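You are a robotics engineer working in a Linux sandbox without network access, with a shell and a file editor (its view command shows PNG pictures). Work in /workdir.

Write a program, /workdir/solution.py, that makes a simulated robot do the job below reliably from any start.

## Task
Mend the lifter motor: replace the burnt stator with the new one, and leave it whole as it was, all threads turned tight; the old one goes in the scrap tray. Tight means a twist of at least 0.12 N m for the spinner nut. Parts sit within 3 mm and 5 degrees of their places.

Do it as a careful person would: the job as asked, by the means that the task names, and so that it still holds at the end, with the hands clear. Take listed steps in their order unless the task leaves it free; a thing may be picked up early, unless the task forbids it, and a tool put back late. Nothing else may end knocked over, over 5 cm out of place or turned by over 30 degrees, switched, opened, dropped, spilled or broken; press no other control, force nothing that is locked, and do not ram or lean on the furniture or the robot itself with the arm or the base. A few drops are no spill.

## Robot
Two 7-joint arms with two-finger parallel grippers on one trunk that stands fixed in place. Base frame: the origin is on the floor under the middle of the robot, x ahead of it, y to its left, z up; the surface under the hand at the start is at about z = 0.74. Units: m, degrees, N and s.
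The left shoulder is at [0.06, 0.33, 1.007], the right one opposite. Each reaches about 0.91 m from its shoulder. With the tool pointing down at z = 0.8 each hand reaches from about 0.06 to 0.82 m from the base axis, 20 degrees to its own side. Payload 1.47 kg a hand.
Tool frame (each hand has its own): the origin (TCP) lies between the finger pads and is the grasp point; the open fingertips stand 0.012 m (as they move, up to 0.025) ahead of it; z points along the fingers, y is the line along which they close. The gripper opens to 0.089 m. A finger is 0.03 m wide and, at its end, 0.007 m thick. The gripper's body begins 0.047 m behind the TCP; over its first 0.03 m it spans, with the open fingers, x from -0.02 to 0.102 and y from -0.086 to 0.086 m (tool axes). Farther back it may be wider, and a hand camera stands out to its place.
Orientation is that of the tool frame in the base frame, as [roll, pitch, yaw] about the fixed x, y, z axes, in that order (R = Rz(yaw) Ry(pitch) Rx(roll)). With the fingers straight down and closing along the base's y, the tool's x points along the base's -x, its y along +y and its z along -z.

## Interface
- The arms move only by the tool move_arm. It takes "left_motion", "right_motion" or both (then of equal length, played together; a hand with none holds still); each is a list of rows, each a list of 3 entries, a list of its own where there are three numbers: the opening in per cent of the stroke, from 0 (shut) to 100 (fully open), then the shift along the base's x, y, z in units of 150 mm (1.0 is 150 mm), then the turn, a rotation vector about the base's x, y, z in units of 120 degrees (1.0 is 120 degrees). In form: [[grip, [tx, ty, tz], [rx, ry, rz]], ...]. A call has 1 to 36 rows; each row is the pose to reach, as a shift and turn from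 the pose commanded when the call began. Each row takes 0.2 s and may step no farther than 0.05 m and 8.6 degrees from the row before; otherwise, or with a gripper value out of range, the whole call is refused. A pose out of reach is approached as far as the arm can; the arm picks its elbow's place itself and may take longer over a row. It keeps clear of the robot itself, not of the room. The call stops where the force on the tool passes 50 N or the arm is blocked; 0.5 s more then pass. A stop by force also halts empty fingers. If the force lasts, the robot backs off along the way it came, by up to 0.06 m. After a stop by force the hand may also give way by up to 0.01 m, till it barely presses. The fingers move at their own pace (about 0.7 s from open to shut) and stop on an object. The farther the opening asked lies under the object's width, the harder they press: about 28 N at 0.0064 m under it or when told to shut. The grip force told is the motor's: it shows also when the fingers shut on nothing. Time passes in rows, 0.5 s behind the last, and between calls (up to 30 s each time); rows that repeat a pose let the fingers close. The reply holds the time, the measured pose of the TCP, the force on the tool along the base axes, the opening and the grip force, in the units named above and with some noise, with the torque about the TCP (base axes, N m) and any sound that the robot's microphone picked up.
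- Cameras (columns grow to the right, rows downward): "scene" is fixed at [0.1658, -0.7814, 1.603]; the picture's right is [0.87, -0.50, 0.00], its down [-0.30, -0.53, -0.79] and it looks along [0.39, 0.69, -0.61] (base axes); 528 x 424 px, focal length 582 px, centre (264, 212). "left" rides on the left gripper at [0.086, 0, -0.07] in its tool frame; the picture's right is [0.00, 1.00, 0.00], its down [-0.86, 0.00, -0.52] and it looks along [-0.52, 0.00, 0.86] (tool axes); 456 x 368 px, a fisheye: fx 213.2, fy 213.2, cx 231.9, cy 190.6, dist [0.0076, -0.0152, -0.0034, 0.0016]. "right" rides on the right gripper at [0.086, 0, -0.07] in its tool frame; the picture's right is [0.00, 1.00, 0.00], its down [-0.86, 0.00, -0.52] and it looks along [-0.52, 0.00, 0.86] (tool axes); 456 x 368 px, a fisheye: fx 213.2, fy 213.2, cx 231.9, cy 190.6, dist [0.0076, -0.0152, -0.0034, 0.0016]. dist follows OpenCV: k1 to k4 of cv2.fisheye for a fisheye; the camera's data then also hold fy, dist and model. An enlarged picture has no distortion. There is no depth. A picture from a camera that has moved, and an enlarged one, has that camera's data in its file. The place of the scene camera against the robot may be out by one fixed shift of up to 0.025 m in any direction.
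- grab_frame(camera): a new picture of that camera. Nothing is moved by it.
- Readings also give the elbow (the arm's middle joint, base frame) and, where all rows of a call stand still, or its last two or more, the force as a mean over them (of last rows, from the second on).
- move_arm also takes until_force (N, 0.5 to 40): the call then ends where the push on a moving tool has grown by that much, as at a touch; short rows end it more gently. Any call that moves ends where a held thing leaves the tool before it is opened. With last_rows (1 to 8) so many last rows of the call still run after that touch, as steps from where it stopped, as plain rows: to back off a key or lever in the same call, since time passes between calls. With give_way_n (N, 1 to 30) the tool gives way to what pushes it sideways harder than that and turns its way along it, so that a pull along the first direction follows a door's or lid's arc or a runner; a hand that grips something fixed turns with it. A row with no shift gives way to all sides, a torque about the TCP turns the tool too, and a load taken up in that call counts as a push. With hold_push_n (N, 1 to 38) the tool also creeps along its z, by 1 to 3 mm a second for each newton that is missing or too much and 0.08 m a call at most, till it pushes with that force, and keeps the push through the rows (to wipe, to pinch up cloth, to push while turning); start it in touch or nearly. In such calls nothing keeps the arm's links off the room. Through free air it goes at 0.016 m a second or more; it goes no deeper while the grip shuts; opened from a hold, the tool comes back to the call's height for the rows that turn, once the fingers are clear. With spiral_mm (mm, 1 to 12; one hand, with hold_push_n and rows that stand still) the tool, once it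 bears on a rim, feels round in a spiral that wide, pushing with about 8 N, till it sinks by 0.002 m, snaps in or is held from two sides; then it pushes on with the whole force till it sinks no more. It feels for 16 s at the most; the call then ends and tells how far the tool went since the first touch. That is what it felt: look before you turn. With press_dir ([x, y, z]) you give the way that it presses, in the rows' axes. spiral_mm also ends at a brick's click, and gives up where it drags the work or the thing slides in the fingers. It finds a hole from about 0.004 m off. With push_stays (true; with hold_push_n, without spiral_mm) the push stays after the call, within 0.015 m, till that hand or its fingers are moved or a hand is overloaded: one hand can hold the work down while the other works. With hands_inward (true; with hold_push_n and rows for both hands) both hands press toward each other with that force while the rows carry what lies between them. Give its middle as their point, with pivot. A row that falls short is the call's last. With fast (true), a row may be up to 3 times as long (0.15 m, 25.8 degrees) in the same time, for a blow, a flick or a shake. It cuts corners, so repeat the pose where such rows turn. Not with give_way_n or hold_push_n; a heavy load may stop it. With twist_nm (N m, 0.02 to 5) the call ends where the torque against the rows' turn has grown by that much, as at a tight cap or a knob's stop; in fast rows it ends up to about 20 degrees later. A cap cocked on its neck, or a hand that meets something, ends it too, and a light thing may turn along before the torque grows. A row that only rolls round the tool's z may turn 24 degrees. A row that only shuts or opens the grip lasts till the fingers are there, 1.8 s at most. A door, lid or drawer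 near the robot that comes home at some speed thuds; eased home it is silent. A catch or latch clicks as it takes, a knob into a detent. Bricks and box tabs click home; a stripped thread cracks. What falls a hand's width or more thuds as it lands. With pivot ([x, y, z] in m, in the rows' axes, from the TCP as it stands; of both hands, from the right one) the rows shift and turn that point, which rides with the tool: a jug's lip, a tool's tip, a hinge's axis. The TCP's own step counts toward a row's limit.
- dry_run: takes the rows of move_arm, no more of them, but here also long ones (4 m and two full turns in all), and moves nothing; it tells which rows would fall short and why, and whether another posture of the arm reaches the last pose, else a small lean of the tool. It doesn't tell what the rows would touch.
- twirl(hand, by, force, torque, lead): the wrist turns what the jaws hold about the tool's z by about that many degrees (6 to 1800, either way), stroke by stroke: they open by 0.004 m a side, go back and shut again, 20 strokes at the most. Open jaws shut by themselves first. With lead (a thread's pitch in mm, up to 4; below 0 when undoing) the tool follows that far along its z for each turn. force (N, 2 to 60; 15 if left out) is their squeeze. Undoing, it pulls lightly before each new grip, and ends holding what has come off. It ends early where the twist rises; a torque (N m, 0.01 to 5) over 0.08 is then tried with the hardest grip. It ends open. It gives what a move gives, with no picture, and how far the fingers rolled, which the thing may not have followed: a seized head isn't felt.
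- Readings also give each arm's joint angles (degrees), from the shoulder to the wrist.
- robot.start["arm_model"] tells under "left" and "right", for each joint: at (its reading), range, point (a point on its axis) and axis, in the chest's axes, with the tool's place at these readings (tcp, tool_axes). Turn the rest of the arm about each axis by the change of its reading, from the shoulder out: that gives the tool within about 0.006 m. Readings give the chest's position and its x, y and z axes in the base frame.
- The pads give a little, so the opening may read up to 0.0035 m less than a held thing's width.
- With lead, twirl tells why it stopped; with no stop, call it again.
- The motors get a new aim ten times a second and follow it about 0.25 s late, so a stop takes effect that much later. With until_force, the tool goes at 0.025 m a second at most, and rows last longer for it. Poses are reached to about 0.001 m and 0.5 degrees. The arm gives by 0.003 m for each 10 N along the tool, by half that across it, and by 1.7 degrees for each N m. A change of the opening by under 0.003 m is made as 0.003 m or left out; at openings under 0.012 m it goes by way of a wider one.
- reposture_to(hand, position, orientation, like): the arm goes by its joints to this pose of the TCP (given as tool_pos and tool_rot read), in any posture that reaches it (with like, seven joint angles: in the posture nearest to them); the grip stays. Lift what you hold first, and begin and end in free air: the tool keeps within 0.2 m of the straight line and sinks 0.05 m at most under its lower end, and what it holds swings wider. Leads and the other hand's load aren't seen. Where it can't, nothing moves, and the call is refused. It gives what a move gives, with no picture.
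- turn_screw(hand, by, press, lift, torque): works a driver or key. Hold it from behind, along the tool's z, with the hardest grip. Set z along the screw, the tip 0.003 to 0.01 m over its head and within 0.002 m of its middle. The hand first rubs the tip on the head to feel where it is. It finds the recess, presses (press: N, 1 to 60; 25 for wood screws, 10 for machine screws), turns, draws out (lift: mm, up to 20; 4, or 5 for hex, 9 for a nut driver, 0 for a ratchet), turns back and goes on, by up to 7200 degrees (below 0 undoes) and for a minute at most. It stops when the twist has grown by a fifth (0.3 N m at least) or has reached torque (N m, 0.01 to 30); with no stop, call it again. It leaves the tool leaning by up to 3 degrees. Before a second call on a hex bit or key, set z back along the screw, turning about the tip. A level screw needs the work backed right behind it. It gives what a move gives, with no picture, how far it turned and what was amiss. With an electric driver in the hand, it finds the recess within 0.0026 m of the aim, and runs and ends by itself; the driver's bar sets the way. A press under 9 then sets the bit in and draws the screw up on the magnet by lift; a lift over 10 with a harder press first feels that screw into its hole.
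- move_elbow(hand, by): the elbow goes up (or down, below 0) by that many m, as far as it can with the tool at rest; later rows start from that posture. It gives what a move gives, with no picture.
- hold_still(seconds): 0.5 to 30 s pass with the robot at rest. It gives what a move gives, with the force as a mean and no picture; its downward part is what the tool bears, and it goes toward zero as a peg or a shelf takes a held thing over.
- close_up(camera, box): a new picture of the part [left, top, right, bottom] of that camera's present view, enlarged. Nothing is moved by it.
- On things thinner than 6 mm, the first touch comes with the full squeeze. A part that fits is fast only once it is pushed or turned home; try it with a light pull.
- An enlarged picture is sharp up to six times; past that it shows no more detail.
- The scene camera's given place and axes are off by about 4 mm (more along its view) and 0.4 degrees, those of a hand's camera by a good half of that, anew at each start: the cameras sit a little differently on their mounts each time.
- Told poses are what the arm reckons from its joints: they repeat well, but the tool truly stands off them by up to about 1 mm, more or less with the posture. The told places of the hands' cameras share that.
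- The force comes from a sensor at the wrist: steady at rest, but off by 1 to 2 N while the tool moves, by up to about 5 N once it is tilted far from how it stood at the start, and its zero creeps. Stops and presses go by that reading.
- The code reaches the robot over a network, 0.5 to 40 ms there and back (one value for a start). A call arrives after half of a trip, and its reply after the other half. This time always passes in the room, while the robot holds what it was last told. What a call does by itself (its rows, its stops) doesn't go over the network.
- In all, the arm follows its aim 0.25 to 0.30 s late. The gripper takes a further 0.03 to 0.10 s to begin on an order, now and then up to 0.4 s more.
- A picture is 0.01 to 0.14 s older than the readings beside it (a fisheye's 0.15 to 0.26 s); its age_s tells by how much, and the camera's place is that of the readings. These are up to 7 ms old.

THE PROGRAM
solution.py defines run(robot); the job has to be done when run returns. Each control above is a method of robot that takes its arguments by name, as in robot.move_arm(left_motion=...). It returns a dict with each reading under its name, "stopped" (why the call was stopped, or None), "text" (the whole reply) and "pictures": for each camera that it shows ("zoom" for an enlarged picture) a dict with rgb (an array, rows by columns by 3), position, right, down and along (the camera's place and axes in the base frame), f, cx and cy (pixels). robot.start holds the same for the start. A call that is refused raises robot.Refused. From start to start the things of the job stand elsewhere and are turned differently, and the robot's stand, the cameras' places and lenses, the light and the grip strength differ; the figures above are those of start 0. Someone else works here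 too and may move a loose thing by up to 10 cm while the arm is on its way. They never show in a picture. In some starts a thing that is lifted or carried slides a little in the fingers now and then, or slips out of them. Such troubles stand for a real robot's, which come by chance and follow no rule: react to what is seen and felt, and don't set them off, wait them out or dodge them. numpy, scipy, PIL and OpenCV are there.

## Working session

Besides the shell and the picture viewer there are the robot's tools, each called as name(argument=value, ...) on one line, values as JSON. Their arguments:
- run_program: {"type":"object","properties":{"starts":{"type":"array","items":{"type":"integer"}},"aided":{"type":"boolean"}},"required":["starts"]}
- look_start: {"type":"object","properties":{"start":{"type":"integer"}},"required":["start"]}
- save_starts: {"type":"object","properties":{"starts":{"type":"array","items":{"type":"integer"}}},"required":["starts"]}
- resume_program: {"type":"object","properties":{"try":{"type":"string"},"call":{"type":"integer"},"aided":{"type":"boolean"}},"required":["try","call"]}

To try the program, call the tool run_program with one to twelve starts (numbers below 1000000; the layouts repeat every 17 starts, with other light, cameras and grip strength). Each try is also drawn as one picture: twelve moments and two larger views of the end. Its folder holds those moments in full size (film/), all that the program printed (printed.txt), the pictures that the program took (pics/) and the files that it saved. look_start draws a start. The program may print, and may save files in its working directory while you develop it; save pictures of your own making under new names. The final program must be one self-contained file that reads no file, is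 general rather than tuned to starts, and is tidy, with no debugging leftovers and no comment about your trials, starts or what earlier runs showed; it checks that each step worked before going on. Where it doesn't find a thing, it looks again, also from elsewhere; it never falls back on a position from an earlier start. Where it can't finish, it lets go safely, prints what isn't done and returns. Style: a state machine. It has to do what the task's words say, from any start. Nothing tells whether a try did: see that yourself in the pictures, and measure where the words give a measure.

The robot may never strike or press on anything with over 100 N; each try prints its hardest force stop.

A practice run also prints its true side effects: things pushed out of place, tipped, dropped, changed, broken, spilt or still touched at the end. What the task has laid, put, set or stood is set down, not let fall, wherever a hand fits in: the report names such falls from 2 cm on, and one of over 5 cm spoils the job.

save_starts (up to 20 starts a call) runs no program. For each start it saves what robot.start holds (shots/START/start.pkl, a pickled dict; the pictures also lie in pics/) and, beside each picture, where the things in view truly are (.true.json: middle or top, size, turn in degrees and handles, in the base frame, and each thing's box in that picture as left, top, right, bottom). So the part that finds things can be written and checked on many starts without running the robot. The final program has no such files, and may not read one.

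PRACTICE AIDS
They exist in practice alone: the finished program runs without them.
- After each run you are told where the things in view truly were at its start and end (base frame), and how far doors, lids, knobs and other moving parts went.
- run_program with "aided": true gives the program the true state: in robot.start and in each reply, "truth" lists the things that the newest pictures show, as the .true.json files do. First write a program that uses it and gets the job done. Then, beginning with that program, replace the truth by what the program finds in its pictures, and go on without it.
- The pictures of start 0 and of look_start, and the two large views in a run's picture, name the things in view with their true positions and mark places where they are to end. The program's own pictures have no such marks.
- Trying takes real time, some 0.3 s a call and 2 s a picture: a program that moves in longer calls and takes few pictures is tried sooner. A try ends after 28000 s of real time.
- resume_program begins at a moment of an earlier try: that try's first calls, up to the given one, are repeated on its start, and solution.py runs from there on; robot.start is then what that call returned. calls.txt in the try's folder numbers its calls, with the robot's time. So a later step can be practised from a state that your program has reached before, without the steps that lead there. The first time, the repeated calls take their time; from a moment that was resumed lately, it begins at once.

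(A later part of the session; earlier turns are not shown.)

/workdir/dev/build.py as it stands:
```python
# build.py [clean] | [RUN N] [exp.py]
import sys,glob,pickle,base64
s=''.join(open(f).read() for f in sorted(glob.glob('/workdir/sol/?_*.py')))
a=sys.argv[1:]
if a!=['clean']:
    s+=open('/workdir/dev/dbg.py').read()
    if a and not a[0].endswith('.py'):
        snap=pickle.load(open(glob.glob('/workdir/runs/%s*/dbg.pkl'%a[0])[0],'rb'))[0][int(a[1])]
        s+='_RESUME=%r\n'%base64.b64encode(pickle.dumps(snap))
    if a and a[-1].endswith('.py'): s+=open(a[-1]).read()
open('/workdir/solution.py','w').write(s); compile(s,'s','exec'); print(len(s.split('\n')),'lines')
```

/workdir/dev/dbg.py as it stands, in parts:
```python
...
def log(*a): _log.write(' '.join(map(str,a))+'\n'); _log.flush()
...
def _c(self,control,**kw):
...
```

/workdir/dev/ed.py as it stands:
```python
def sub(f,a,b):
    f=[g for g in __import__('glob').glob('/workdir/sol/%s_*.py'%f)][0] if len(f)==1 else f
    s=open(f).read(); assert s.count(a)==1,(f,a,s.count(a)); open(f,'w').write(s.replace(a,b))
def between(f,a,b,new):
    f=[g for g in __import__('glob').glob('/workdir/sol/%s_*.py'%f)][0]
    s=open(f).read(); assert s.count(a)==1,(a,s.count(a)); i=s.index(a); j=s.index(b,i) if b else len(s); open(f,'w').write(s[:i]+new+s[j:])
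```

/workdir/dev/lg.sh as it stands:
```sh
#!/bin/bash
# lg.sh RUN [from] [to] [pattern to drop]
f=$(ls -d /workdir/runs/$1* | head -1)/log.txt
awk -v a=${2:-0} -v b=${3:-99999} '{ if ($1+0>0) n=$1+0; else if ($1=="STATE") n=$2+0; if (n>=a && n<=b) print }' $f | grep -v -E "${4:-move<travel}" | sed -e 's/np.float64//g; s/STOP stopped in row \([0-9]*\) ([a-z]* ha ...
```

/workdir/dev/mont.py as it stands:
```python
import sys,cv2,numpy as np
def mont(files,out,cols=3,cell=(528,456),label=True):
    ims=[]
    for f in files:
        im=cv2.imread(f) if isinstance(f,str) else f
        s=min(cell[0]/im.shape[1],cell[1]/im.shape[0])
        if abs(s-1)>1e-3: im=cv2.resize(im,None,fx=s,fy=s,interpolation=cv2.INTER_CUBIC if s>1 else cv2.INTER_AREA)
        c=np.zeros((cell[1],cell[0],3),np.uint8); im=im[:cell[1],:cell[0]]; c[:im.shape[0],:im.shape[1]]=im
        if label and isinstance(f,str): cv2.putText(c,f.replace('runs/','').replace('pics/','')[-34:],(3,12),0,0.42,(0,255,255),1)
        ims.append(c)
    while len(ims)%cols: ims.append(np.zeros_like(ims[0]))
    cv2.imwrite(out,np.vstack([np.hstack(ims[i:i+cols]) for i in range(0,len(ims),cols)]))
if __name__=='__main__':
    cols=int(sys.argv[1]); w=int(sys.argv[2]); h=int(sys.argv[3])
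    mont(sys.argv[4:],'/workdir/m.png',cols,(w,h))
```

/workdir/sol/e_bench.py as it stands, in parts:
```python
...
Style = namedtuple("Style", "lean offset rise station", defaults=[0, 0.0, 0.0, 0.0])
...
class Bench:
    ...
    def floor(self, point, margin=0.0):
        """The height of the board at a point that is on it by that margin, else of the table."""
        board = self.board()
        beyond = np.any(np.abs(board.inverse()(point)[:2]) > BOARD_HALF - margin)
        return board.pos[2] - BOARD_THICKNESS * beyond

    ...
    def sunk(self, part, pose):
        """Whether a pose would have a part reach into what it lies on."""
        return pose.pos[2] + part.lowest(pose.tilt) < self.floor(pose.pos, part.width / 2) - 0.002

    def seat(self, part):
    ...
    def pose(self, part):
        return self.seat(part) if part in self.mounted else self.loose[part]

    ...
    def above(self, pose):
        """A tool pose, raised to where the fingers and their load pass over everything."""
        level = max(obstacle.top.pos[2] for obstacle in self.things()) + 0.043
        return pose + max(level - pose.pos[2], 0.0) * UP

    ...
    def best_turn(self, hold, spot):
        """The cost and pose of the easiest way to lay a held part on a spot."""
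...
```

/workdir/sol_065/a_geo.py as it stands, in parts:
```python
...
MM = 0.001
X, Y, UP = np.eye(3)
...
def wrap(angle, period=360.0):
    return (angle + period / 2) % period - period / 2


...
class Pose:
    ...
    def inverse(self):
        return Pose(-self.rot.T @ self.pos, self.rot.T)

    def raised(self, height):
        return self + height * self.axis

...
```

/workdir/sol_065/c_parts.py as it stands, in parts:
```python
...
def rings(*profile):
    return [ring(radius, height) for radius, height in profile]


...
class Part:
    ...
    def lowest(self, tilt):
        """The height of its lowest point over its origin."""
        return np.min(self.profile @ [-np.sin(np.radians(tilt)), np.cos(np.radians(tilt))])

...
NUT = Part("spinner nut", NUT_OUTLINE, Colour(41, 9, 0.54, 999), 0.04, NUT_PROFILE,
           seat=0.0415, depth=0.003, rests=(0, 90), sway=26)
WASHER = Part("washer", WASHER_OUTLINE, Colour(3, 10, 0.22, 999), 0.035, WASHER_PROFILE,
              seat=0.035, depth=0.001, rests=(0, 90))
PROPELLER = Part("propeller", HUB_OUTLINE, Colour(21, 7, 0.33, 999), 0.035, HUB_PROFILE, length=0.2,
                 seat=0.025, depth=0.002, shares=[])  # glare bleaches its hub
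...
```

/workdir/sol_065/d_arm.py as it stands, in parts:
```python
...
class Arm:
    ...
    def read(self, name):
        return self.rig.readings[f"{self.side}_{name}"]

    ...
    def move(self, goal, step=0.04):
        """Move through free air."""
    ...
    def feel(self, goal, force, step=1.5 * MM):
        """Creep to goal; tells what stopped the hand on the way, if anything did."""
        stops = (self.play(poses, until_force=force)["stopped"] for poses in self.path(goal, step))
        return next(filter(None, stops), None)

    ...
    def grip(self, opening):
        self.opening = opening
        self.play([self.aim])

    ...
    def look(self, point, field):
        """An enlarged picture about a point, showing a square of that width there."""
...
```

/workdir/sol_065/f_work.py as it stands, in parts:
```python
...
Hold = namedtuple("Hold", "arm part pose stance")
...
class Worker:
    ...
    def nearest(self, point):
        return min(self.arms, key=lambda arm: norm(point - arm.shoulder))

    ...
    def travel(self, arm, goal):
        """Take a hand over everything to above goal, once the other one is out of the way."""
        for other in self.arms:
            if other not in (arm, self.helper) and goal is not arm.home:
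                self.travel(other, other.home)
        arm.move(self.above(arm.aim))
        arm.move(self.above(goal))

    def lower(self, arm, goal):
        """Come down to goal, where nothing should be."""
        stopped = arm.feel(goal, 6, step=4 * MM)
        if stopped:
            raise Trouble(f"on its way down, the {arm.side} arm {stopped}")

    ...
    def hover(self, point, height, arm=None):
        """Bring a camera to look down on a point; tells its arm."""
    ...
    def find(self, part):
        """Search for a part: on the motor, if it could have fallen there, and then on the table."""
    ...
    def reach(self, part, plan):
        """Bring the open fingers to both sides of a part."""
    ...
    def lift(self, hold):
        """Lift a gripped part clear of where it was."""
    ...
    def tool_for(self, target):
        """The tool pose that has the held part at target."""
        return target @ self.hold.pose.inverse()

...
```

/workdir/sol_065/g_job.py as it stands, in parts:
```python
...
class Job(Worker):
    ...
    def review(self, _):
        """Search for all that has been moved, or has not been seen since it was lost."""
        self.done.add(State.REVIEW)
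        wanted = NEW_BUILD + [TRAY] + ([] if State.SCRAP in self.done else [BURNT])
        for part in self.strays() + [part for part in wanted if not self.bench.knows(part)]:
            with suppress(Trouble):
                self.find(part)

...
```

```bash
cd /workdir && W=200 dev/lg.sh 071 220 999 'move<travel|FIT <genexpr>.*(tilt [1-9][0-9])' | tail -90
```

```text
 222 FIT <genexpr> propeller 0.90 [0.6323 0.0795 0.7549] tilt 1.1 yaw 85.0 moved [ 0.1 1.1 -0.2] err [-0.7 1.5 0.9] tt 0 yaw -93.0
 224 move<reach<_EXPERIMENT R 4 [0.6295, 0.0469, 0.871] [-179.9, 0.1, 84.9] J7 -49.5 E1.16 F [0.14, 0.34, -0.1] g 0.0276 
 225 feel<lower<reach R 18 [0.63, 0.0466, 0.812] [-179.9, 0.1, 84.9] J7 -49.2 E1.14 F [-0.03, 0.31, -0.15] g 0.0276 {'uf': 6} 
 226 FIT <genexpr> propeller 0.90 [0.6326 0.0795 0.755 ] tilt 0.9 yaw 85.1 moved [ 0.3 0.1 -0.1] err [-0.4 1.4 1. ] tt 0 yaw -93.0
 228 feel<reach<_EXPERIMENT R 16 [0.6297, 0.0464, 0.7817] [-179.9, 0.1, 84.9] J7 -49.0 E1.13 F [0.0, 0.31, 0.14] g 0.0276 {'uf': 4} 
 230 grip<_EXPERIMENT<_run_code R 4 [0.6344, 0.046, 0.7915] [179.3, -0.2, 84.8] J7 -49.0 E1.13 F [1.74, -1.18, 6.86] g 0.0025 
GAP 0.033 0.0025
 232 move<lift<_EXPERIMENT R 5 [0.6297, 0.0462, 0.8619] [-179.9, 0.1, 84.9] J7 -49.2 E1.15 F [-0.22, 0.11, 0.08] g 0.0025 
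 233 move<lift<_EXPERIMENT R 4 [0.634, 0.0462, 0.8716] [179.2, -0.1, 85.0] J7 -49.3 E1.16 F [0.08, 0.3, -0.05] g 0.0025 
 234 FIT measure_hold propeller 0.16 [0.6356 0.0741 0.8319] tilt 10.6 yaw 84.9 moved [ -1.5 -5. -12.8] err [ -0.5 -5.8 -10.2] tt 69 yaw -94.0
 HOLD propeller False 0.15*/0.16 0.15*/0.16 shift [0. 0. 0.] turn 0.0 err [1.2 0.1 2.7] tt 69
 237 feel<lower<set_down R 20 [0.64, 0.0267, 0.8043] [180.0, 0.0, 90.1] J7 -55.5 E1.14 F [0.05, 0.45, -0.3] g 0.0025 {'uf': 6} 
 238 FIT measure_hold propeller 0.21 [0.6391 0.0562 0.7683] tilt 0.7 yaw 90.1 moved [-0.5 -3.4 -8.8] err [ 0.1 -2.7 -5.7] tt 71 yaw -89.0
 HOLD propeller False 0.11*/0.17 0.11*/0.21 shift [0. 0. 0.] turn 0.0 err [0.9 0.7 3.3] tt 71
 239 feel<set_down<park R 25 [0.6401, 0.027, 0.792] [180.0, 0.0, 90.0] J7 -55.4 E1.14 F [0.4, 0.5, 0.3] g 0.0025 {'uf': 3} STOP stopped in row 11 (right hand): the force on the tool change 
 240 grip<release<set_down R 4 [0.6401, 0.027, 0.792] [180.0, 0.0, 90.1] J7 -55.4 E1.14 F [0.23, 0.35, 0.05] g 0.0127 
 241 move<set_down<park R 5 [0.6405, 0.0267, 0.8713] [180.0, 0.0, 90.0] J7 -55.8 E1.16 F [-0.15, 0.12, 0.16] g 0.0127 
 244 SEAT propeller False not 0.17 rise -0.9 yaw 89.6 true [0.751, 0.768]
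 246 FIT <genexpr> propeller 0.98 [0.6285 0.0586 0.7486] tilt 3.4 yaw 90.0 moved [-11.6 -1.4 -6.6] err [-0.5 0.3 -5.4] tt 2 yaw -82.0
 FOUND propeller [0.6287 0.0582 0.7552] tilt 0 0.69*/0.69* was [11. 2. 10.] err [-0.3 0.2 1.2] tt 2
 PLAN propeller (171.3, 'left', 'head', -84, 'lean', 0, 'off', 50, 'turn', 0.0)
 249 FIT <genexpr> propeller 0.88 [0.6283 0.0578 0.756 ] tilt 2.4 yaw 96.3 moved [-0.4 -0.4 0.8] err [-0.5 -0.1 1.9] tt 2 yaw -82.0
 251 feel<lower<reach L 18 [0.6232, 0.1073, 0.8122] [179.9, 0.2, -83.9] J7 -51.0 E1.21 F [0.17, 0.09, -0.16] g 0.0283 {'uf': 6} 
 252 FIT <genexpr> propeller 0.87 [0.6285 0.0586 0.7549] tilt 2.4 yaw 96.2 moved [-0.2 0.5 -0.4] err [-0.4 0.4 0.8] tt 2 yaw -82.0
 254 feel<reach<_EXPERIMENT L 16 [0.6235, 0.1077, 0.7822] [179.9, 0.2, -83.9] J7 -50.3 E1.19 F [0.08, -0.14, -0.33] g 0.0283 {'uf': 4} 
 256 grip<_EXPERIMENT<_run_code L 4 [0.6241, 0.1072, 0.7843] [-180.0, 0.0, -84.0] J7 -50.4 E1.20 F [-0.72, -0.21, 2.76] g 0.0021 
GAP 0.05 0.0021
 258 move<lift<_EXPERIMENT L 6 [0.6234, 0.1075, 0.8705] [179.9, 0.2, -83.9] J7 -52.6 E1.22 F [-0.36, 0.14, -0.08] g 0.0021 
 259 FIT measure_hold propeller 0.23 [0.6294 0.0652 0.8331] tilt 1.5 yaw 96.1 moved [ 1. 7.6 -10. ] err [ -0.5 7.1 -14.9] tt 71 yaw -83.0
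 HOLD propeller False 0.09*/0.10 0.09*/0.23 shift [0. 0. 0.] turn 0.0 err [-1.3 -0.1 -4.7] tt 71
 262 feel<lower<set_down L 20 [0.6401, 0.1199, 0.8037] [179.6, 0.5, -90.4] J7 -58.8 E1.19 F [-0.14, -0.07, -0.36] g 0.0021 {'uf': 6} 
 263 FIT measure_hold propeller 0.21 [0.6407 0.0757 0.769 ] tilt 6.9 yaw 89.6 moved [ 1.2 5.7 -7.3] err [ -0.2 6.3 -12. ] tt 70 yaw -89.0
 HOLD propeller False 0.07*/0.11 0.07*/0.21 shift [0. 0. 0.] turn 0.0 err [-1.4 0.1 -4.7] tt 70
 264 feel<set_down<park L 25 [0.6399, 0.1192, 0.7845] [179.6, 0.5, -90.4] J7 -58.3 E1.19 F [-0.3, 0.2, 0.5] g 0.0021 {'uf': 3} TOUCH16
 265 grip<release<set_down L 4 [0.6399, 0.1192, 0.7845] [179.6, 0.5, -90.4] J7 -58.3 E1.19 F [-0.53, 0.08, 0.16] g 0.012 
 266 move<set_down<park L 6 [0.6399, 0.1199, 0.8711] [179.6, 0.5, -90.4] J7 -60.4 E1.21 F [-0.4, 0.1, -0.11] g 0.012 
 268 SEAT propeller False not 0.31 rise -1.3 yaw 89.6 true [0.754, 0.764]
 270 FIT <genexpr> propeller 0.78 [0.6517 0.0675 0.7535] tilt 6.0 yaw 89.6 moved [12.3 -1.9 -1.7] err [-1. -1.1 -0.5] tt 0 yaw -93.0
 270 FIT <genexpr> propeller 0.96 [0.6527 0.0677 0.748 ] tilt 3.6 yaw 89.8 moved [ 13.3 -3.2 -10. ] err [-0.2 -1. -6. ] tt 0 yaw -93.0
 FOUND propeller [0.6522 0.0685 0.7552] tilt 0 0.80*/0.80* was [-13. 1. 2.] err [-0.8 -0.5 1.2] tt 0
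 PLAN propeller (188.7, 'right', 'head', 86, 'lean', 0, 'off', 70, 'turn', 0.0)
 274 FIT <genexpr> propeller 0.88 [0.652 0.0694 0.7524] tilt 2.2 yaw 85.8 moved [-0.1 0.9 -2.8] err [-0.8 0.3 -1.6] tt 0 yaw -93.0
 276 move<reach<_EXPERIMENT R 4 [0.647, 0.0002, 0.8703] [-179.9, 0.0, 85.9] J7 -53.6 E1.17 F [0.04, -0.02, -0.06] g 0.0279 
 277 feel<lower<reach R 18 [0.6473, -0.0002, 0.8126] [-179.9, 0.0, 85.9] J7 -53.2 E1.15 F [-0.07, 0.08, 0.03] g 0.0279 {'uf': 6} 
 278 FIT <genexpr> propeller 0.79 [0.6521 0.0688 0.7525] tilt 1.0 yaw 85.6 moved [-0.3 -0.8 -2.7] err [-0.8 -0.2 -1.5] tt 0 yaw -93.0
 280 move<reach<_EXPERIMENT R 4 [0.6474, -0.0001, 0.8127] [-179.9, 0.0, 85.9] J7 -53.2 E1.15 F [-0.05, 0.04, 0.05] g 0.0279 
 281 feel<reach<_EXPERIMENT R 16 [0.6469, -0.0005, 0.7823] [-179.9, 0.0, 85.9] J7 -53.1 E1.14 F [0.03, -0.06, -0.01] g 0.0279 {'uf': 4} 
 283 grip<_EXPERIMENT<_run_code R 4 [0.6512, -0.001, 0.7909] [179.4, -0.4, 85.7] J7 -53.1 E1.14 F [1.01, -1.7, 7.16] g 0.0011 
GAP 0.07 0.0011
 285 move<lift<_EXPERIMENT R 6 [0.6466, -0.0007, 0.8625] [179.8, 0.1, 85.7] J7 -53.1 E1.17 F [-0.2, -0.07, 0.15] g 0.0011 
 286 move<lift<_EXPERIMENT R 4 [0.6507, -0.0008, 0.8709] [179.6, -0.3, 85.7] J7 -53.5 E1.17 F [0.05, -0.11, -0.14] g 0.0011 
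 287 FIT measure_hold propeller 0.19 [0.6502 0.0668 0.8409] tilt 14.3 yaw 85.6 moved [-5.7 -2.7 -3.6] err [-3.9 -3.5 -2.2] tt 77 yaw -93.0
 HOLD propeller False 0.14*/0.16 0.14*/0.19 shift [0. 0. 0.] turn 0.0 err [2.1 0.1 1.3] tt 77
 290 feel<lower<set_down R 20 [0.6403, -0.0305, 0.8042] [-179.8, -0.3, 89.8] J7 -58.7 E1.17 F [0.09, -0.13, -0.25] g 0.0011 {'uf': 6} 
 291 FIT measure_hold propeller 0.21 [0.6351 0.0366 0.7755] tilt 11.5 yaw 89.8 moved [-5.2 -3.1 -2.1] err [-2.9 -3.4 -1.6] tt 79 yaw -89.0
 HOLD propeller False 0.12/0.22* 0.22*/0.21 shift [0. 0. 0.] turn 0.0 err [2.5 0.6 0.6] tt 79
 292 feel<set_down<park R 25 [0.6411, -0.0304, 0.7914] [-179.8, -0.3, 89.8] J7 -58.6 E1.17 F [0.2, -0.1, 0.7] g 0.0011 {'uf': 3} STOP stopped in row 13 (right hand): the force on the tool change 
 293 grip<release<set_down R 4 [0.6398, -0.0309, 0.7914] [-179.8, -0.3, 89.8] J7 -58.5 E1.17 F [0.24, -0.12, -0.12] g 0.0108 
 294 move<set_down<park R 5 [0.6402, -0.0307, 0.8711] [-179.9, 0.0, 89.8] J7 -58.8 E1.19 F [-0.27, -0.14, 0.13] g 0.0108 
 297 SEAT propeller False not 0.31 rise -1.7 yaw 89.6 true [0.754, 0.764]
 FOUND propeller [0.6553 0.0401 0.7552] tilt 0 0.76*/0.76* was [-14. -0. 10.] err [-0.7 0.1 1.2] tt 180
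 PLAN propeller (191.8, 'right', 'head', 83, 'lean', 0, 'off', 85, 'turn', 0.0)
 305 move<reach<_EXPERIMENT R 4 [0.6471, -0.0438, 0.8707] [180.0, -0.2, 83.3] J7 -53.5 E1.19 F [0.0, -0.06, -0.16] g 0.0279 
 306 feel<lower<reach R 18 [0.6465, -0.0435, 0.8123] [180.0, -0.2, 83.3] J7 -53.0 E1.18 F [0.05, 0.07, -0.2] g 0.0279 {'uf': 6} 
 309 move<reach<_EXPERIMENT R 4 [0.6465, -0.0435, 0.8123] [180.0, -0.2, 83.8] J7 -53.5 E1.18 F [-0.06, -0.07, -0.19] g 0.0279 
 310 feel<reach<_EXPERIMENT R 16 [0.6469, -0.0436, 0.7826] [180.0, -0.2, 83.8] J7 -53.2 E1.16 F [-0.2, 0.09, -0.1] g 0.0279 {'uf': 4} 
 312 grip<_EXPERIMENT<_run_code R 4 [0.6486, -0.0436, 0.7881] [179.6, -0.4, 83.8] J7 -53.3 E1.16 F [-1.3, -1.62, 5.55] g 0.0008 
GAP 0.085 0.0008
 314 move<lift<_EXPERIMENT R 6 [0.6466, -0.0438, 0.8656] [180.0, -0.2, 83.8] J7 -53.8 E1.19 F [-0.15, 0.05, -0.1] g 0.0004 
 315 move<lift<_EXPERIMENT R 4 [0.6489, -0.0434, 0.871] [180.0, -0.2, 83.8] J7 -53.9 E1.19 F [-0.17, -0.21, -0.3] g 0.0004 
 316 FIT measure_hold propeller 0.22 [0.6592 0.0393 0.844 ] tilt 9.7 yaw 83.8 moved [ 1.4 -2.1 -0.2] err [ 0.3 0.1 -0. ] tt 115 yaw -96.0
 HOLD propeller False 0.11*/0.17 0.11*/0.22 shift [0. 0. 0.] turn 0.0 err [-0.9 1.2 0.3] tt 115
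 319 feel<lower<set_down R 20 [0.6399, -0.0252, 0.8043] [-179.7, 0.2, 89.9] J7 -57.0 E1.17 F [-0.04, 0.02, -0.34] g 0.0004 {'uf': 6} 
 320 FIT measure_hold propeller 0.28 [0.6418 0.058 0.7768] tilt 9.1 yaw 89.9 moved [ 2. -1.5 -0.1] err [ 0.9 -0.2 -0.2] tt 113 yaw -90.0
 HOLD propeller False 0.13*/0.18 0.13*/0.28 shift [0. 0. 0.] turn 0.0 err [-1.1 0.7 0. ] tt 113
 321 feel<set_down<park R 25 [0.6401, -0.0251, 0.79] [-179.7, 0.2, 89.9] J7 -56.9 E1.16 F [0.0, -0.1, 0.4] g 0.0004 {'uf': 3} STOP stopped in row 12 (right hand): the force on the tool change 
 322 grip<release<set_down R 4 [0.6401, -0.0251, 0.79] [-179.7, 0.2, 89.9] J7 -56.9 E1.16 F [-0.02, 0.01, -0.1] g 0.0108 
 323 move<set_down<park R 6 [0.64, -0.0253, 0.8712] [-179.9, 0.1, 89.9] J7 -57.5 E1.19 F [-0.14, 0.05, 0.08] g 0.0108 
 326 SEAT propeller False not 0.35 rise -1.6 yaw 89.6 true [0.754, 0.764]
 FOUND propeller [0.6329 0.0597 0.7551] tilt 0 0.76*/0.76* was [7. 0. 8.] err [-0.1 -0.3 1.1] tt 180
END 329 678.8
```

```bash
cd /workdir && cat > dev/x_blade.py <<'E'
_REC=[]
def _EXPERIMENT(j):
    b=j.bench
    for a in j.arms: a.aim=a.pose; a.opening=a.gap
    for p in (PROPELLER,NUT,WASHER): b.loose.pop(p,None)
    j.review(None)
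    P=PROPELLER; rng=np.random.default_rng(1); T=lambda:_T['lifter propeller']
    for k in range(14):
        off=(0.033,0.05)[k//2%2] if k else 0.033
        plan=b.plan(P,j.arms,[Style(station=s*off) for s in (1,-1)]) or b.plan(P,j.arms,[Style(station=s*0.033) for s in (1,-1)])
        if not plan: log('NOPLAN'); break
        was=T()['tilt']
        j.reach(P,plan); arm=plan.arm
        arm.grip(0.0); g=arm.gap; rise=arm.pose.pos[2]-(b.loose[P]@plan.grip).pos[2]
        P.width=arm.gap
        hold=Hold(arm,P,plan.grip.inverse(),plan.stance)
        j.lift(hold); P.width=0.018
        arm.look(arm.pose.raised(0.02).pos,0.16); held=T()['tilt']
        spots=b.spots(P,j.nearest(b.motor.pos))[:200]
        while True:
            cost,target=b.best_turn(hold,spots[rng.integers(len(spots))])
            if np.isfinite(cost): break
        flip=k>0
        way=target.rot[:,1]*np.sign(plan.grip.pos[0])*(1 if flip else -1)
        tool=j.tool_for(target)+-0.01*way
        j.travel(arm,tool); j.lower(arm,tool+0.022*UP); arm.feel(tool+-0.003*UP,3); touch=arm.pose.pos[2]-tool.pos[2]
        j.hold=None
        arm.grip(0.012)
        arm.move(tool+0.01*UP)
        st=arm.feel(tool+0.013*UP+0.028*way,4,step=2*MM)
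        arm.move(j.above(arm.aim))
        b.loose[P]=target
        try: j.find(P)
        except Trouble as e: log('LOST',e)
        log('ROUND',k,arm.side,'station',plan.grip.pos[0],'gap',g,'rise %.4f touch %.4f'%(rise,touch),'tilt',was,held,T()['tilt'],'moved',np.round(target.inverse()(T()['centre'])/MM),'yaw',round(wrap(T()['yaw']-target.yaw,180)),st)
        if P not in b.loose: break
        a=j.hover(b.loose[P].pos,0.1); p=b.loose[P]
        for f in (0.04,0.24):
            v=a.look(p.raised(0.01).pos,f); _REC.append(dict(pic=dict(_c.pic),eye=v.eye,bal=a.balance,pose=(p.pos,p.rot),tilt=T()['tilt'],field=f))
    _pk.dump(_REC,open('rec.pkl','wb'))
E
python dev/build.py 066 199 dev/x_blade.py
```

```text
2033 lines
```

resume_program(try="065_start4104", call=198, aided=true)

```text
start 4104: the program ran to its end; ended at 565 s after 50 calls; force stops 0; side effects: none; picture: runs/072_start4104/film.png
truly, at the start (base frame, m): new stator middle [0.745, -0.095, 0.761], turned -43.0 degrees; lifter propeller middle [0.69, 0.08, 0.808], turned -90.0 degrees; propeller washer middle [0.69, 0.08, 0.816], turned -90.0 degrees; motor bell middle [0.69, 0.08, 0.804], turned -90.0 degrees; spinner nut middle [0.69, 0.08, 0.832], turned -90.0 degrees; scrap tray top [0.784, 0.05, 0.758], turned 30.0 degrees; motor boom middle [0.69, 0.145, 0.774], turned -90.0 degrees; motor repair board middle [0.69, 0.08, 0.755], turned -90.0 degrees; scrap tray middle [0.784, 0.05, 0.766], turned 30.0 degrees
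truly, at the end (base frame, m): new stator middle [0.691, 0.079, 0.785], turned -31.0 degrees; lifter propeller middle [0.569, 0.138, 0.759], turned -76.0 degrees; propeller washer middle [0.6, -0.051, 0.757], turned -98.0 degrees; motor bell middle [0.691, 0.079, 0.804], turned -90.0 degrees; spinner nut middle [0.609, 0.01, 0.766], turned -111.0 degrees; burnt stator middle [0.784, 0.049, 0.765], turned -120.0 degrees; scrap tray top [0.784, 0.05, 0.758], turned 30.0 degrees; motor boom middle [0.691, 0.145, 0.774], turned -90.0 degrees; motor repair board middle [0.69, 0.08, 0.755], turned -90.0 degrees; orange crew t-shirt middle [0.448, -0.5, 0.77], its own corners (two of the hem, then the upper outer ends) [[0.371, -0.479, 0.742], [0.437, -0.529, 0.745], [0.436, -0.586, 0.741], [0.393, -0.411, 0.741]], the middle of its top edge [0.547, -0.525, 0.749], 18% lying open; scrap tray middle [0.784, 0.05, 0.766], turned 30.0 degrees; motor repair leaflet middle [0.962, 0.098, 0.873], turned -92.0 degrees
```

```bash
cd /workdir && grep -E "ROUND|LOST|NOPLAN|PRINT|Error" runs/072*/log.txt | cut -c1-220
```

```text
ROUND 0 right station -0.033 gap 0.0025 rise 0.0097 touch 0.0103 tilt 0 70 0 moved [-2.  1.  4.] yaw 14 None
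NOPLAN
```

```bash
cd /workdir && W=200 dev/lg.sh 072 228 999 'move<travel' | tail -40; python dev/mont.py 4 340 340 $(ls runs/072*/pics/*zoom.png | tail -8)
```

```text
 228 move<reach<_EXPERIMENT R 4 [0.6297, 0.0466, 0.8122] [180.0, 0.2, 85.0] J7 -49.0 E1.14 F [-0.05, 0.39, -0.16] g 0.0276 
 229 feel<reach<_EXPERIMENT R 16 [0.6295, 0.0463, 0.7823] [180.0, 0.2, 85.0] J7 -48.9 E1.13 F [0.07, 0.21, -0.15] g 0.0276 {'uf': 4} 
 230 grip<_EXPERIMENT<_run_code R 4 [0.634, 0.0464, 0.7919] [179.2, -0.1, 84.8] J7 -48.8 E1.13 F [1.39, -1.24, 7.18] g 0.0025 
 231 move<lift<_EXPERIMENT R 5 [0.6297, 0.0468, 0.8612] [180.0, 0.2, 84.9] J7 -49.1 E1.15 F [-0.19, 0.18, 0.21] g 0.0025 
 232 move<lift<_EXPERIMENT R 4 [0.6342, 0.0455, 0.8715] [179.4, 0.0, 84.9] J7 -49.3 E1.15 F [0.01, 0.44, -0.1] g 0.0025 
 235 feel<lower<_EXPERIMENT R 20 [0.58, 0.1064, 0.804] [179.8, -0.3, 90.0] J7 -46.6 E1.14 F [-0.01, 0.17, -0.28] g 0.0025 {'uf': 6} 
 236 feel<_EXPERIMENT<_run_code R 20 [0.5804, 0.1066, 0.7925] [179.8, -0.4, 90.0] J7 -46.5 E1.14 F [0.3, 0.4, 0.3] g 0.0025 {'uf': 3} STOP stopped in row 10 (right hand): the force on the tool change 
 237 grip<_EXPERIMENT<_run_code R 4 [0.5805, 0.1067, 0.7926] [180.0, 0.1, 89.9] J7 -46.5 E1.14 F [0.08, 0.25, -0.01] g 0.012 
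 238 move<_EXPERIMENT<_run_code R 4 [0.5805, 0.1067, 0.7925] [180.0, 0.1, 89.9] J7 -46.5 E1.14 F [0.07, 0.28, -0.11] g 0.012 
 239 feel<_EXPERIMENT<_run_code R 18 [0.552, 0.1066, 0.7946] [-179.9, 0.1, 90.0] J7 -44.4 E1.16 F [0.16, 0.34, -0.06] g 0.012 {'uf': 4} 
 240 move<_EXPERIMENT<_run_code R 5 [0.5521, 0.1067, 0.8706] [180.0, -0.2, 90.0] J7 -44.9 E1.19 F [0.02, -0.06, 0.27] g 0.012 
 243 SEAT propeller False not 0.36 rise -1.2 yaw 89.6 true [0.754, 0.764]
 245 FIT <genexpr> propeller 0.98 [0.5688 0.1374 0.7473] tilt 1.2 yaw 90.0 moved [-1.3 -2.2 -7.9] err [-0.1 -0.5 -6.7] tt 0 yaw -76.0
 245 FIT <genexpr> propeller 0.97 [0.5689 0.1385 0.7482] tilt 5.6 yaw 90.0 moved [-1.2 -2.7 -9.7] err [-0. -0. -5.8] tt 0 yaw -76.0
 245 FIT <genexpr> propeller 0.78 [0.57 0.1345 0.7581] tilt 21.5 yaw 89.9 moved [-0.1 -8.1 -2.3] err [ 0.4 -1.8 3.8] tt 0 yaw -76.0
 FOUND propeller [0.569 0.1375 0.7469] tilt 0 0.77/0.77/0.99*/0.98 was [1. 2. 8.] err [-0. -0.5 -7.1] tt 0
ROUND 0 right station -0.033 gap 0.0025 rise 0.0097 touch 0.0103 tilt 0 70 0 moved [-2. 1. 4.] yaw 14 None
 PLAN propeller None
 PLAN propeller None
NOPLAN
END 249 564.6
```

View /workdir/m.png

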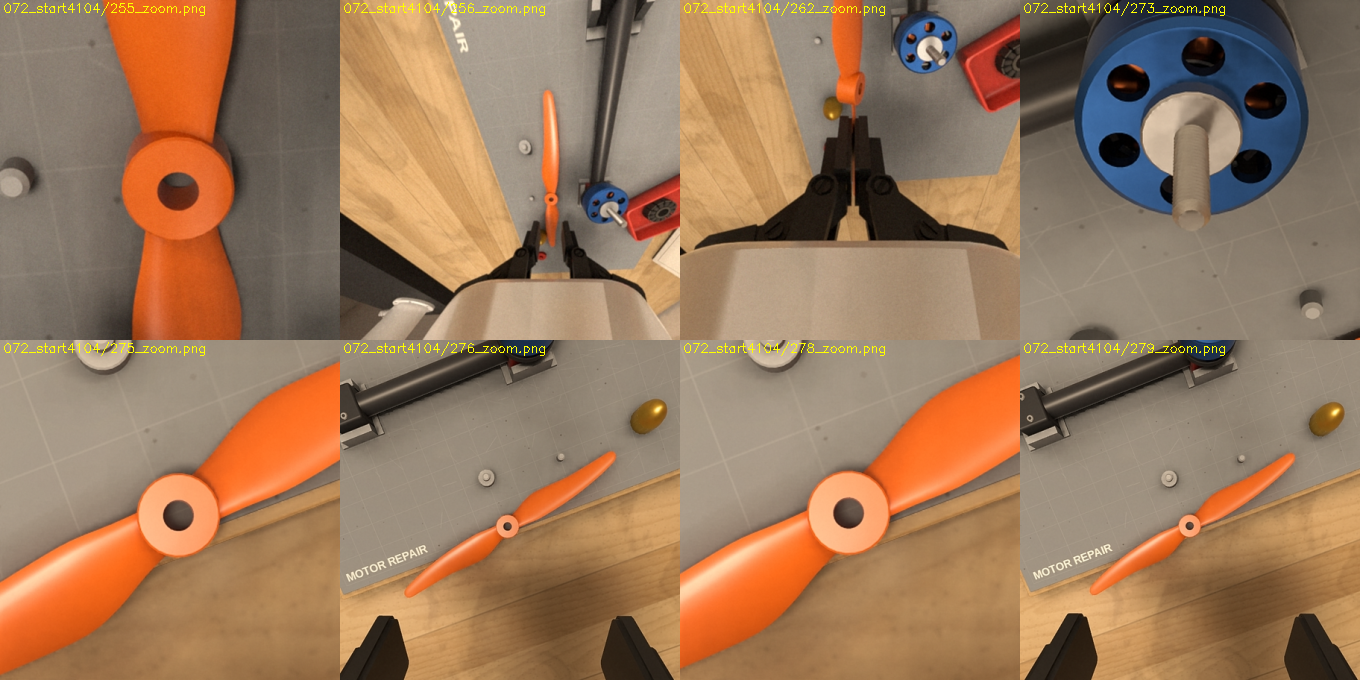

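```bash
cd /workdir && python - <<'E'
exec(open('dev/ed.py').read())
sub('e','''        return pose.pos[2] + part.lowest(pose.tilt) < self.floor(pose.pos, part.width / 2) - 0.002
''','''        body = pose(np.concatenate(rings(*part.profile))[::15])
        return any(point[2] < self.floor(point, 0.004) - 0.002 for point in body)
''')
E
sed -i 's/\[:200\]/[:60]/' dev/x_blade.py; python dev/build.py 066 199 dev/x_blade.py
```

```text
2034 lines
```

resume_program(try="065_start4104", call=198, aided=true)

```text
start 4104: the program ran to its end; ended at 979 s after 296 calls; force stops 0; side effects: mt prop is still touched; picture: runs/073_start4104/film.png
truly, at the start (base frame, m): new stator middle [0.745, -0.095, 0.761], turned -43.0 degrees; lifter propeller middle [0.69, 0.08, 0.808], turned -90.0 degrees; propeller washer middle [0.69, 0.08, 0.816], turned -90.0 degrees; motor bell middle [0.69, 0.08, 0.804], turned -90.0 degrees; spinner nut middle [0.69, 0.08, 0.832], turned -90.0 degrees; scrap tray top [0.784, 0.05, 0.758], turned 30.0 degrees; motor boom middle [0.69, 0.145, 0.774], turned -90.0 degrees; motor repair board middle [0.69, 0.08, 0.755], turned -90.0 degrees; scrap tray middle [0.784, 0.05, 0.766], turned 30.0 degrees
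truly, at the end (base frame, m): new stator middle [0.691, 0.08, 0.785], turned -31.0 degrees; lifter propeller middle [0.571, 0.188, 0.843], turned 87.0 degrees; propeller washer middle [0.6, -0.051, 0.757], turned -98.0 degrees; motor bell middle [0.69, 0.08, 0.804], turned -90.0 degrees; spinner nut middle [0.609, 0.01, 0.766], turned -111.0 degrees; burnt stator middle [0.784, 0.049, 0.765], turned -120.0 degrees; scrap tray top [0.784, 0.05, 0.758], turned 30.0 degrees; motor boom middle [0.69, 0.145, 0.774], turned -90.0 degrees; motor repair board middle [0.69, 0.08, 0.755], turned -90.0 degrees; orange crew t-shirt middle [0.448, -0.5, 0.77], its own corners (two of the hem, then the upper outer ends) [[0.371, -0.479, 0.742], [0.437, -0.529, 0.745], [0.436, -0.586, 0.741], [0.393, -0.411, 0.741]], the middle of its top edge [0.547, -0.525, 0.749], 18% lying open; scrap tray middle [0.784, 0.05, 0.766], turned 30.0 degrees; motor repair leaflet middle [0.962, 0.098, 0.873], turned -92.0 degrees
Traceback (most recent call last):
  File "solution.py", line 1988, in run
    try: _EXPERIMENT(j) if _EXPERIMENT else j.run()
         ~~~~~~~~~~~^^^
  File "solution.py", line 2010, in _EXPERIMENT
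    j.lift(hold); P.width=0.018
    ~~~~~~^^^^^^
  File "solution.py", line 1463, in lift
    self.check_hold()
    ~~~~~~~~~~~~~~~^^
  File "solution.py", line 1479, in check_hold
    raise Trouble(f"the {part.name} slipped out of the fingers")
<run_path>.Trouble: the propeller slipped out of the fingers
```

```bash
cd /workdir && grep -E "ROUND|LOST|NOPLAN|PRINT|Error" runs/073*/log.txt | cut -c1-220
```

```text
ROUND 0 right station -0.033 gap 0.0025 rise 0.0107 touch 0.0114 tilt 0 70 0 moved [-1.  3.  4.] yaw 4 None
ROUND 1 right station -0.033 gap 0.0044 rise 0.0093 touch 0.0140 tilt 0 71 180 moved [ 0. -5.  4.] yaw -6 None
ROUND 2 right station -0.05 gap 0.0015 rise 0.0077 touch 0.0069 tilt 180 112 0 moved [ -1. -11.   4.] yaw -5 None
ROUND 3 right station -0.05 gap 0.0044 rise 0.0086 touch 0.0112 tilt 0 75 180 moved [ 0. -7.  4.] yaw -3 None
ROUND 4 right station -0.033 gap 0.0025 rise 0.0093 touch 0.0107 tilt 180 119 177 moved [-4. 18.  4.] yaw 17 None
ROUND 5 left station -0.033 gap 0.0029 rise 0.0048 touch 0.0049 tilt 177 108 7 moved [-1. -9.  5.] yaw -4 None
ROUND 6 right station -0.05 gap 0.004 rise 0.0105 touch 0.0111 tilt 7 71 180 moved [ 0. -5.  4.] yaw -4 None
ROUND 7 right station -0.05 gap 0.0021 rise 0.0090 touch 0.0111 tilt 180 112 6 moved [-1. -9.  5.] yaw -3 None
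ROUND 8 left station -0.033 gap 0.0029 rise 0.0106 touch 0.0101 tilt 6 68 180 moved [ 2. -8.  4.] yaw -5 None
PRINT Traceback (most recent call last):
```

```bash
cd /workdir && W=200 dev/lg.sh 073 330 365 'move<travel|FIT' | tail -32; echo; W=200 dev/lg.sh 073 478 999 'move<travel|FIT' | head -20
```

```text
 332 SEAT propeller False not 0.29 rise -1.1 yaw 89.6 true [0.754, 0.764]
 FOUND propeller [0.6462 0.0099 0.7552] tilt 0 0.72*/0.72* was [-6. -0. 0.] err [-0.8 -0.1 1.2] tt 180
ROUND 3 right station -0.05 gap 0.0044 rise 0.0086 touch 0.0112 tilt 0 75 180 moved [ 0. -7. 4.] yaw -3 None
 PLAN propeller (84.4, 'right', 'head', 87, 'lean', 0, 'off', 33, 'turn', 0.0)
 343 move<reach<_EXPERIMENT R 4 [0.6446, -0.0223, 0.8709] [-179.8, 0.3, 86.5] J7 -50.9 E1.18 F [0.05, -0.2, -0.28] g 0.0279 
 344 feel<lower<reach R 18 [0.6448, -0.0214, 0.8122] [-179.8, 0.3, 86.5] J7 -50.1 E1.16 F [0.18, -0.08, -0.3] g 0.0279 {'uf': 6} 
 347 move<reach<_EXPERIMENT R 4 [0.6448, -0.0214, 0.8122] [-179.8, 0.3, 86.5] J7 -50.1 E1.16 F [0.21, -0.14, -0.26] g 0.0279 
 348 feel<reach<_EXPERIMENT R 16 [0.6455, -0.0218, 0.7821] [-179.8, 0.3, 86.5] J7 -49.8 E1.15 F [0.11, -0.09, -0.47] g 0.0279 {'uf': 4} 
 349 grip<_EXPERIMENT<_run_code R 4 [0.65, -0.0211, 0.7914] [179.3, 0.0, 86.3] J7 -49.7 E1.15 F [1.54, -0.45, 6.73] g 0.0025 
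 350 move<lift<_EXPERIMENT R 5 [0.6451, -0.0217, 0.862] [-180.0, 0.2, 86.5] J7 -50.9 E1.17 F [-0.4, -0.21, -0.1] g 0.0021 
 351 move<lift<_EXPERIMENT R 4 [0.6501, -0.0213, 0.8709] [179.3, 0.1, 86.5] J7 -51.1 E1.18 F [0.09, -0.19, -0.39] g 0.0021 
 354 feel<lower<_EXPERIMENT R 20 [0.6401, -0.0132, 0.8044] [179.8, -0.2, 89.9] J7 -52.4 E1.16 F [0.19, -0.05, -0.28] g 0.0021 {'uf': 6} 
 355 feel<_EXPERIMENT<_run_code R 20 [0.6397, -0.0133, 0.7929] [179.8, -0.2, 89.9] J7 -52.3 E1.16 F [0.0, 0.1, 0.5] g 0.0021 {'uf': 3} STOP stopped in row 10 (right hand): the force on the tool change
 356 grip<_EXPERIMENT<_run_code R 4 [0.6397, -0.0133, 0.7929] [179.8, -0.2, 89.9] J7 -52.3 E1.16 F [-0.02, -0.02, -0.02] g 0.012 
 357 move<_EXPERIMENT<_run_code R 4 [0.6398, -0.0134, 0.7918] [179.8, -0.2, 89.9] J7 -52.3 E1.16 F [-0.07, 0.02, -0.26] g 0.012 
 358 feel<_EXPERIMENT<_run_code R 18 [0.6681, -0.0135, 0.7951] [179.8, -0.2, 89.9] J7 -54.6 E1.13 F [-0.04, -0.12, -0.37] g 0.012 {'uf': 4} 
 359 move<_EXPERIMENT<_run_code R 5 [0.6679, -0.0135, 0.8712] [180.0, -0.1, 89.9] J7 -55.6 E1.15 F [-0.17, -0.29, -0.14] g 0.012 
 362 SEAT propeller False not 0.32 rise -1.1 yaw 89.6 true [0.75, 0.769]
 FOUND propeller [0.6323 0.0162 0.7551] tilt 0 0.72*/0.72* was [18. 3. 0.] err [0.3 0.2 1.1] tt 177
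ROUND 4 right station -0.033 gap 0.0025 rise 0.0093 touch 0.0107 tilt 180 119 177 moved [-4. 18. 4.] yaw 17 None

 FOUND propeller [0.5719 0.1887 0.7551] tilt 0 0.76*/0.76* was [8. 1. 0.] err [-0.1 0.7 1.1] tt 180
ROUND 8 left station -0.033 gap 0.0029 rise 0.0106 touch 0.0101 tilt 6 68 180 moved [ 2. -8. 4.] yaw -5 None
 PLAN propeller (74.3, 'left', 'head', 265, 'lean', 0, 'off', 33, 'turn', 0.0)
 487 move<reach<_EXPERIMENT L 4 [0.5735, 0.2207, 0.8711] [-180.0, 0.1, -93.9] J7 -78.8 E1.27 F [-0.37, 0.25, -0.15] g 0.0276 
 488 feel<lower<reach L 18 [0.5741, 0.221, 0.8121] [-180.0, 0.1, -93.9] J7 -77.6 E1.26 F [-0.48, 0.11, -0.22] g 0.0276 {'uf': 6} 
 491 move<reach<_EXPERIMENT L 4 [0.575, 0.2205, 0.8122] [-180.0, 0.1, -93.9] J7 -77.5 E1.26 F [-0.18, 0.04, 0.06] g 0.0276 
 492 feel<reach<_EXPERIMENT L 16 [0.5743, 0.2201, 0.7819] [-180.0, 0.1, -93.9] J7 -76.7 E1.25 F [-0.13, -0.14, -0.13] g 0.0276 {'uf': 4} 
 493 grip<_EXPERIMENT<_run_code L 4 [0.5743, 0.2192, 0.7871] [179.8, 0.3, -94.0] J7 -76.7 E1.25 F [-4.26, 0.27, 7.58] g 0.0055 
 494 move<lift<_EXPERIMENT L 6 [0.5749, 0.22, 0.8663] [180.0, 0.1, -93.9] J7 -78.5 E1.27 F [-0.81, 0.0, -0.11] g 0.0015 
 495 move<lift<_EXPERIMENT L 4 [0.5735, 0.2192, 0.8705] [180.0, 0.1, -93.9] J7 -78.5 E1.27 F [-0.31, 0.11, -0.29] g 0.0015 
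PRINT Traceback (most recent call last):
 File "solution.py", line 1988, in run
 try: _EXPERIMENT(j) if _EXPERIMENT else j.run()
 ~~~~~~~~~~~^^^
 File "solution.py", line 2010, in _EXPERIMENT
 j.lift(hold); P.width=0.018
 ~~~~~~^^^^^^
 File "solution.py", line 1463, in lift
 self.check_hold()
 ~~~~~~~~~~~~~~~^^
```

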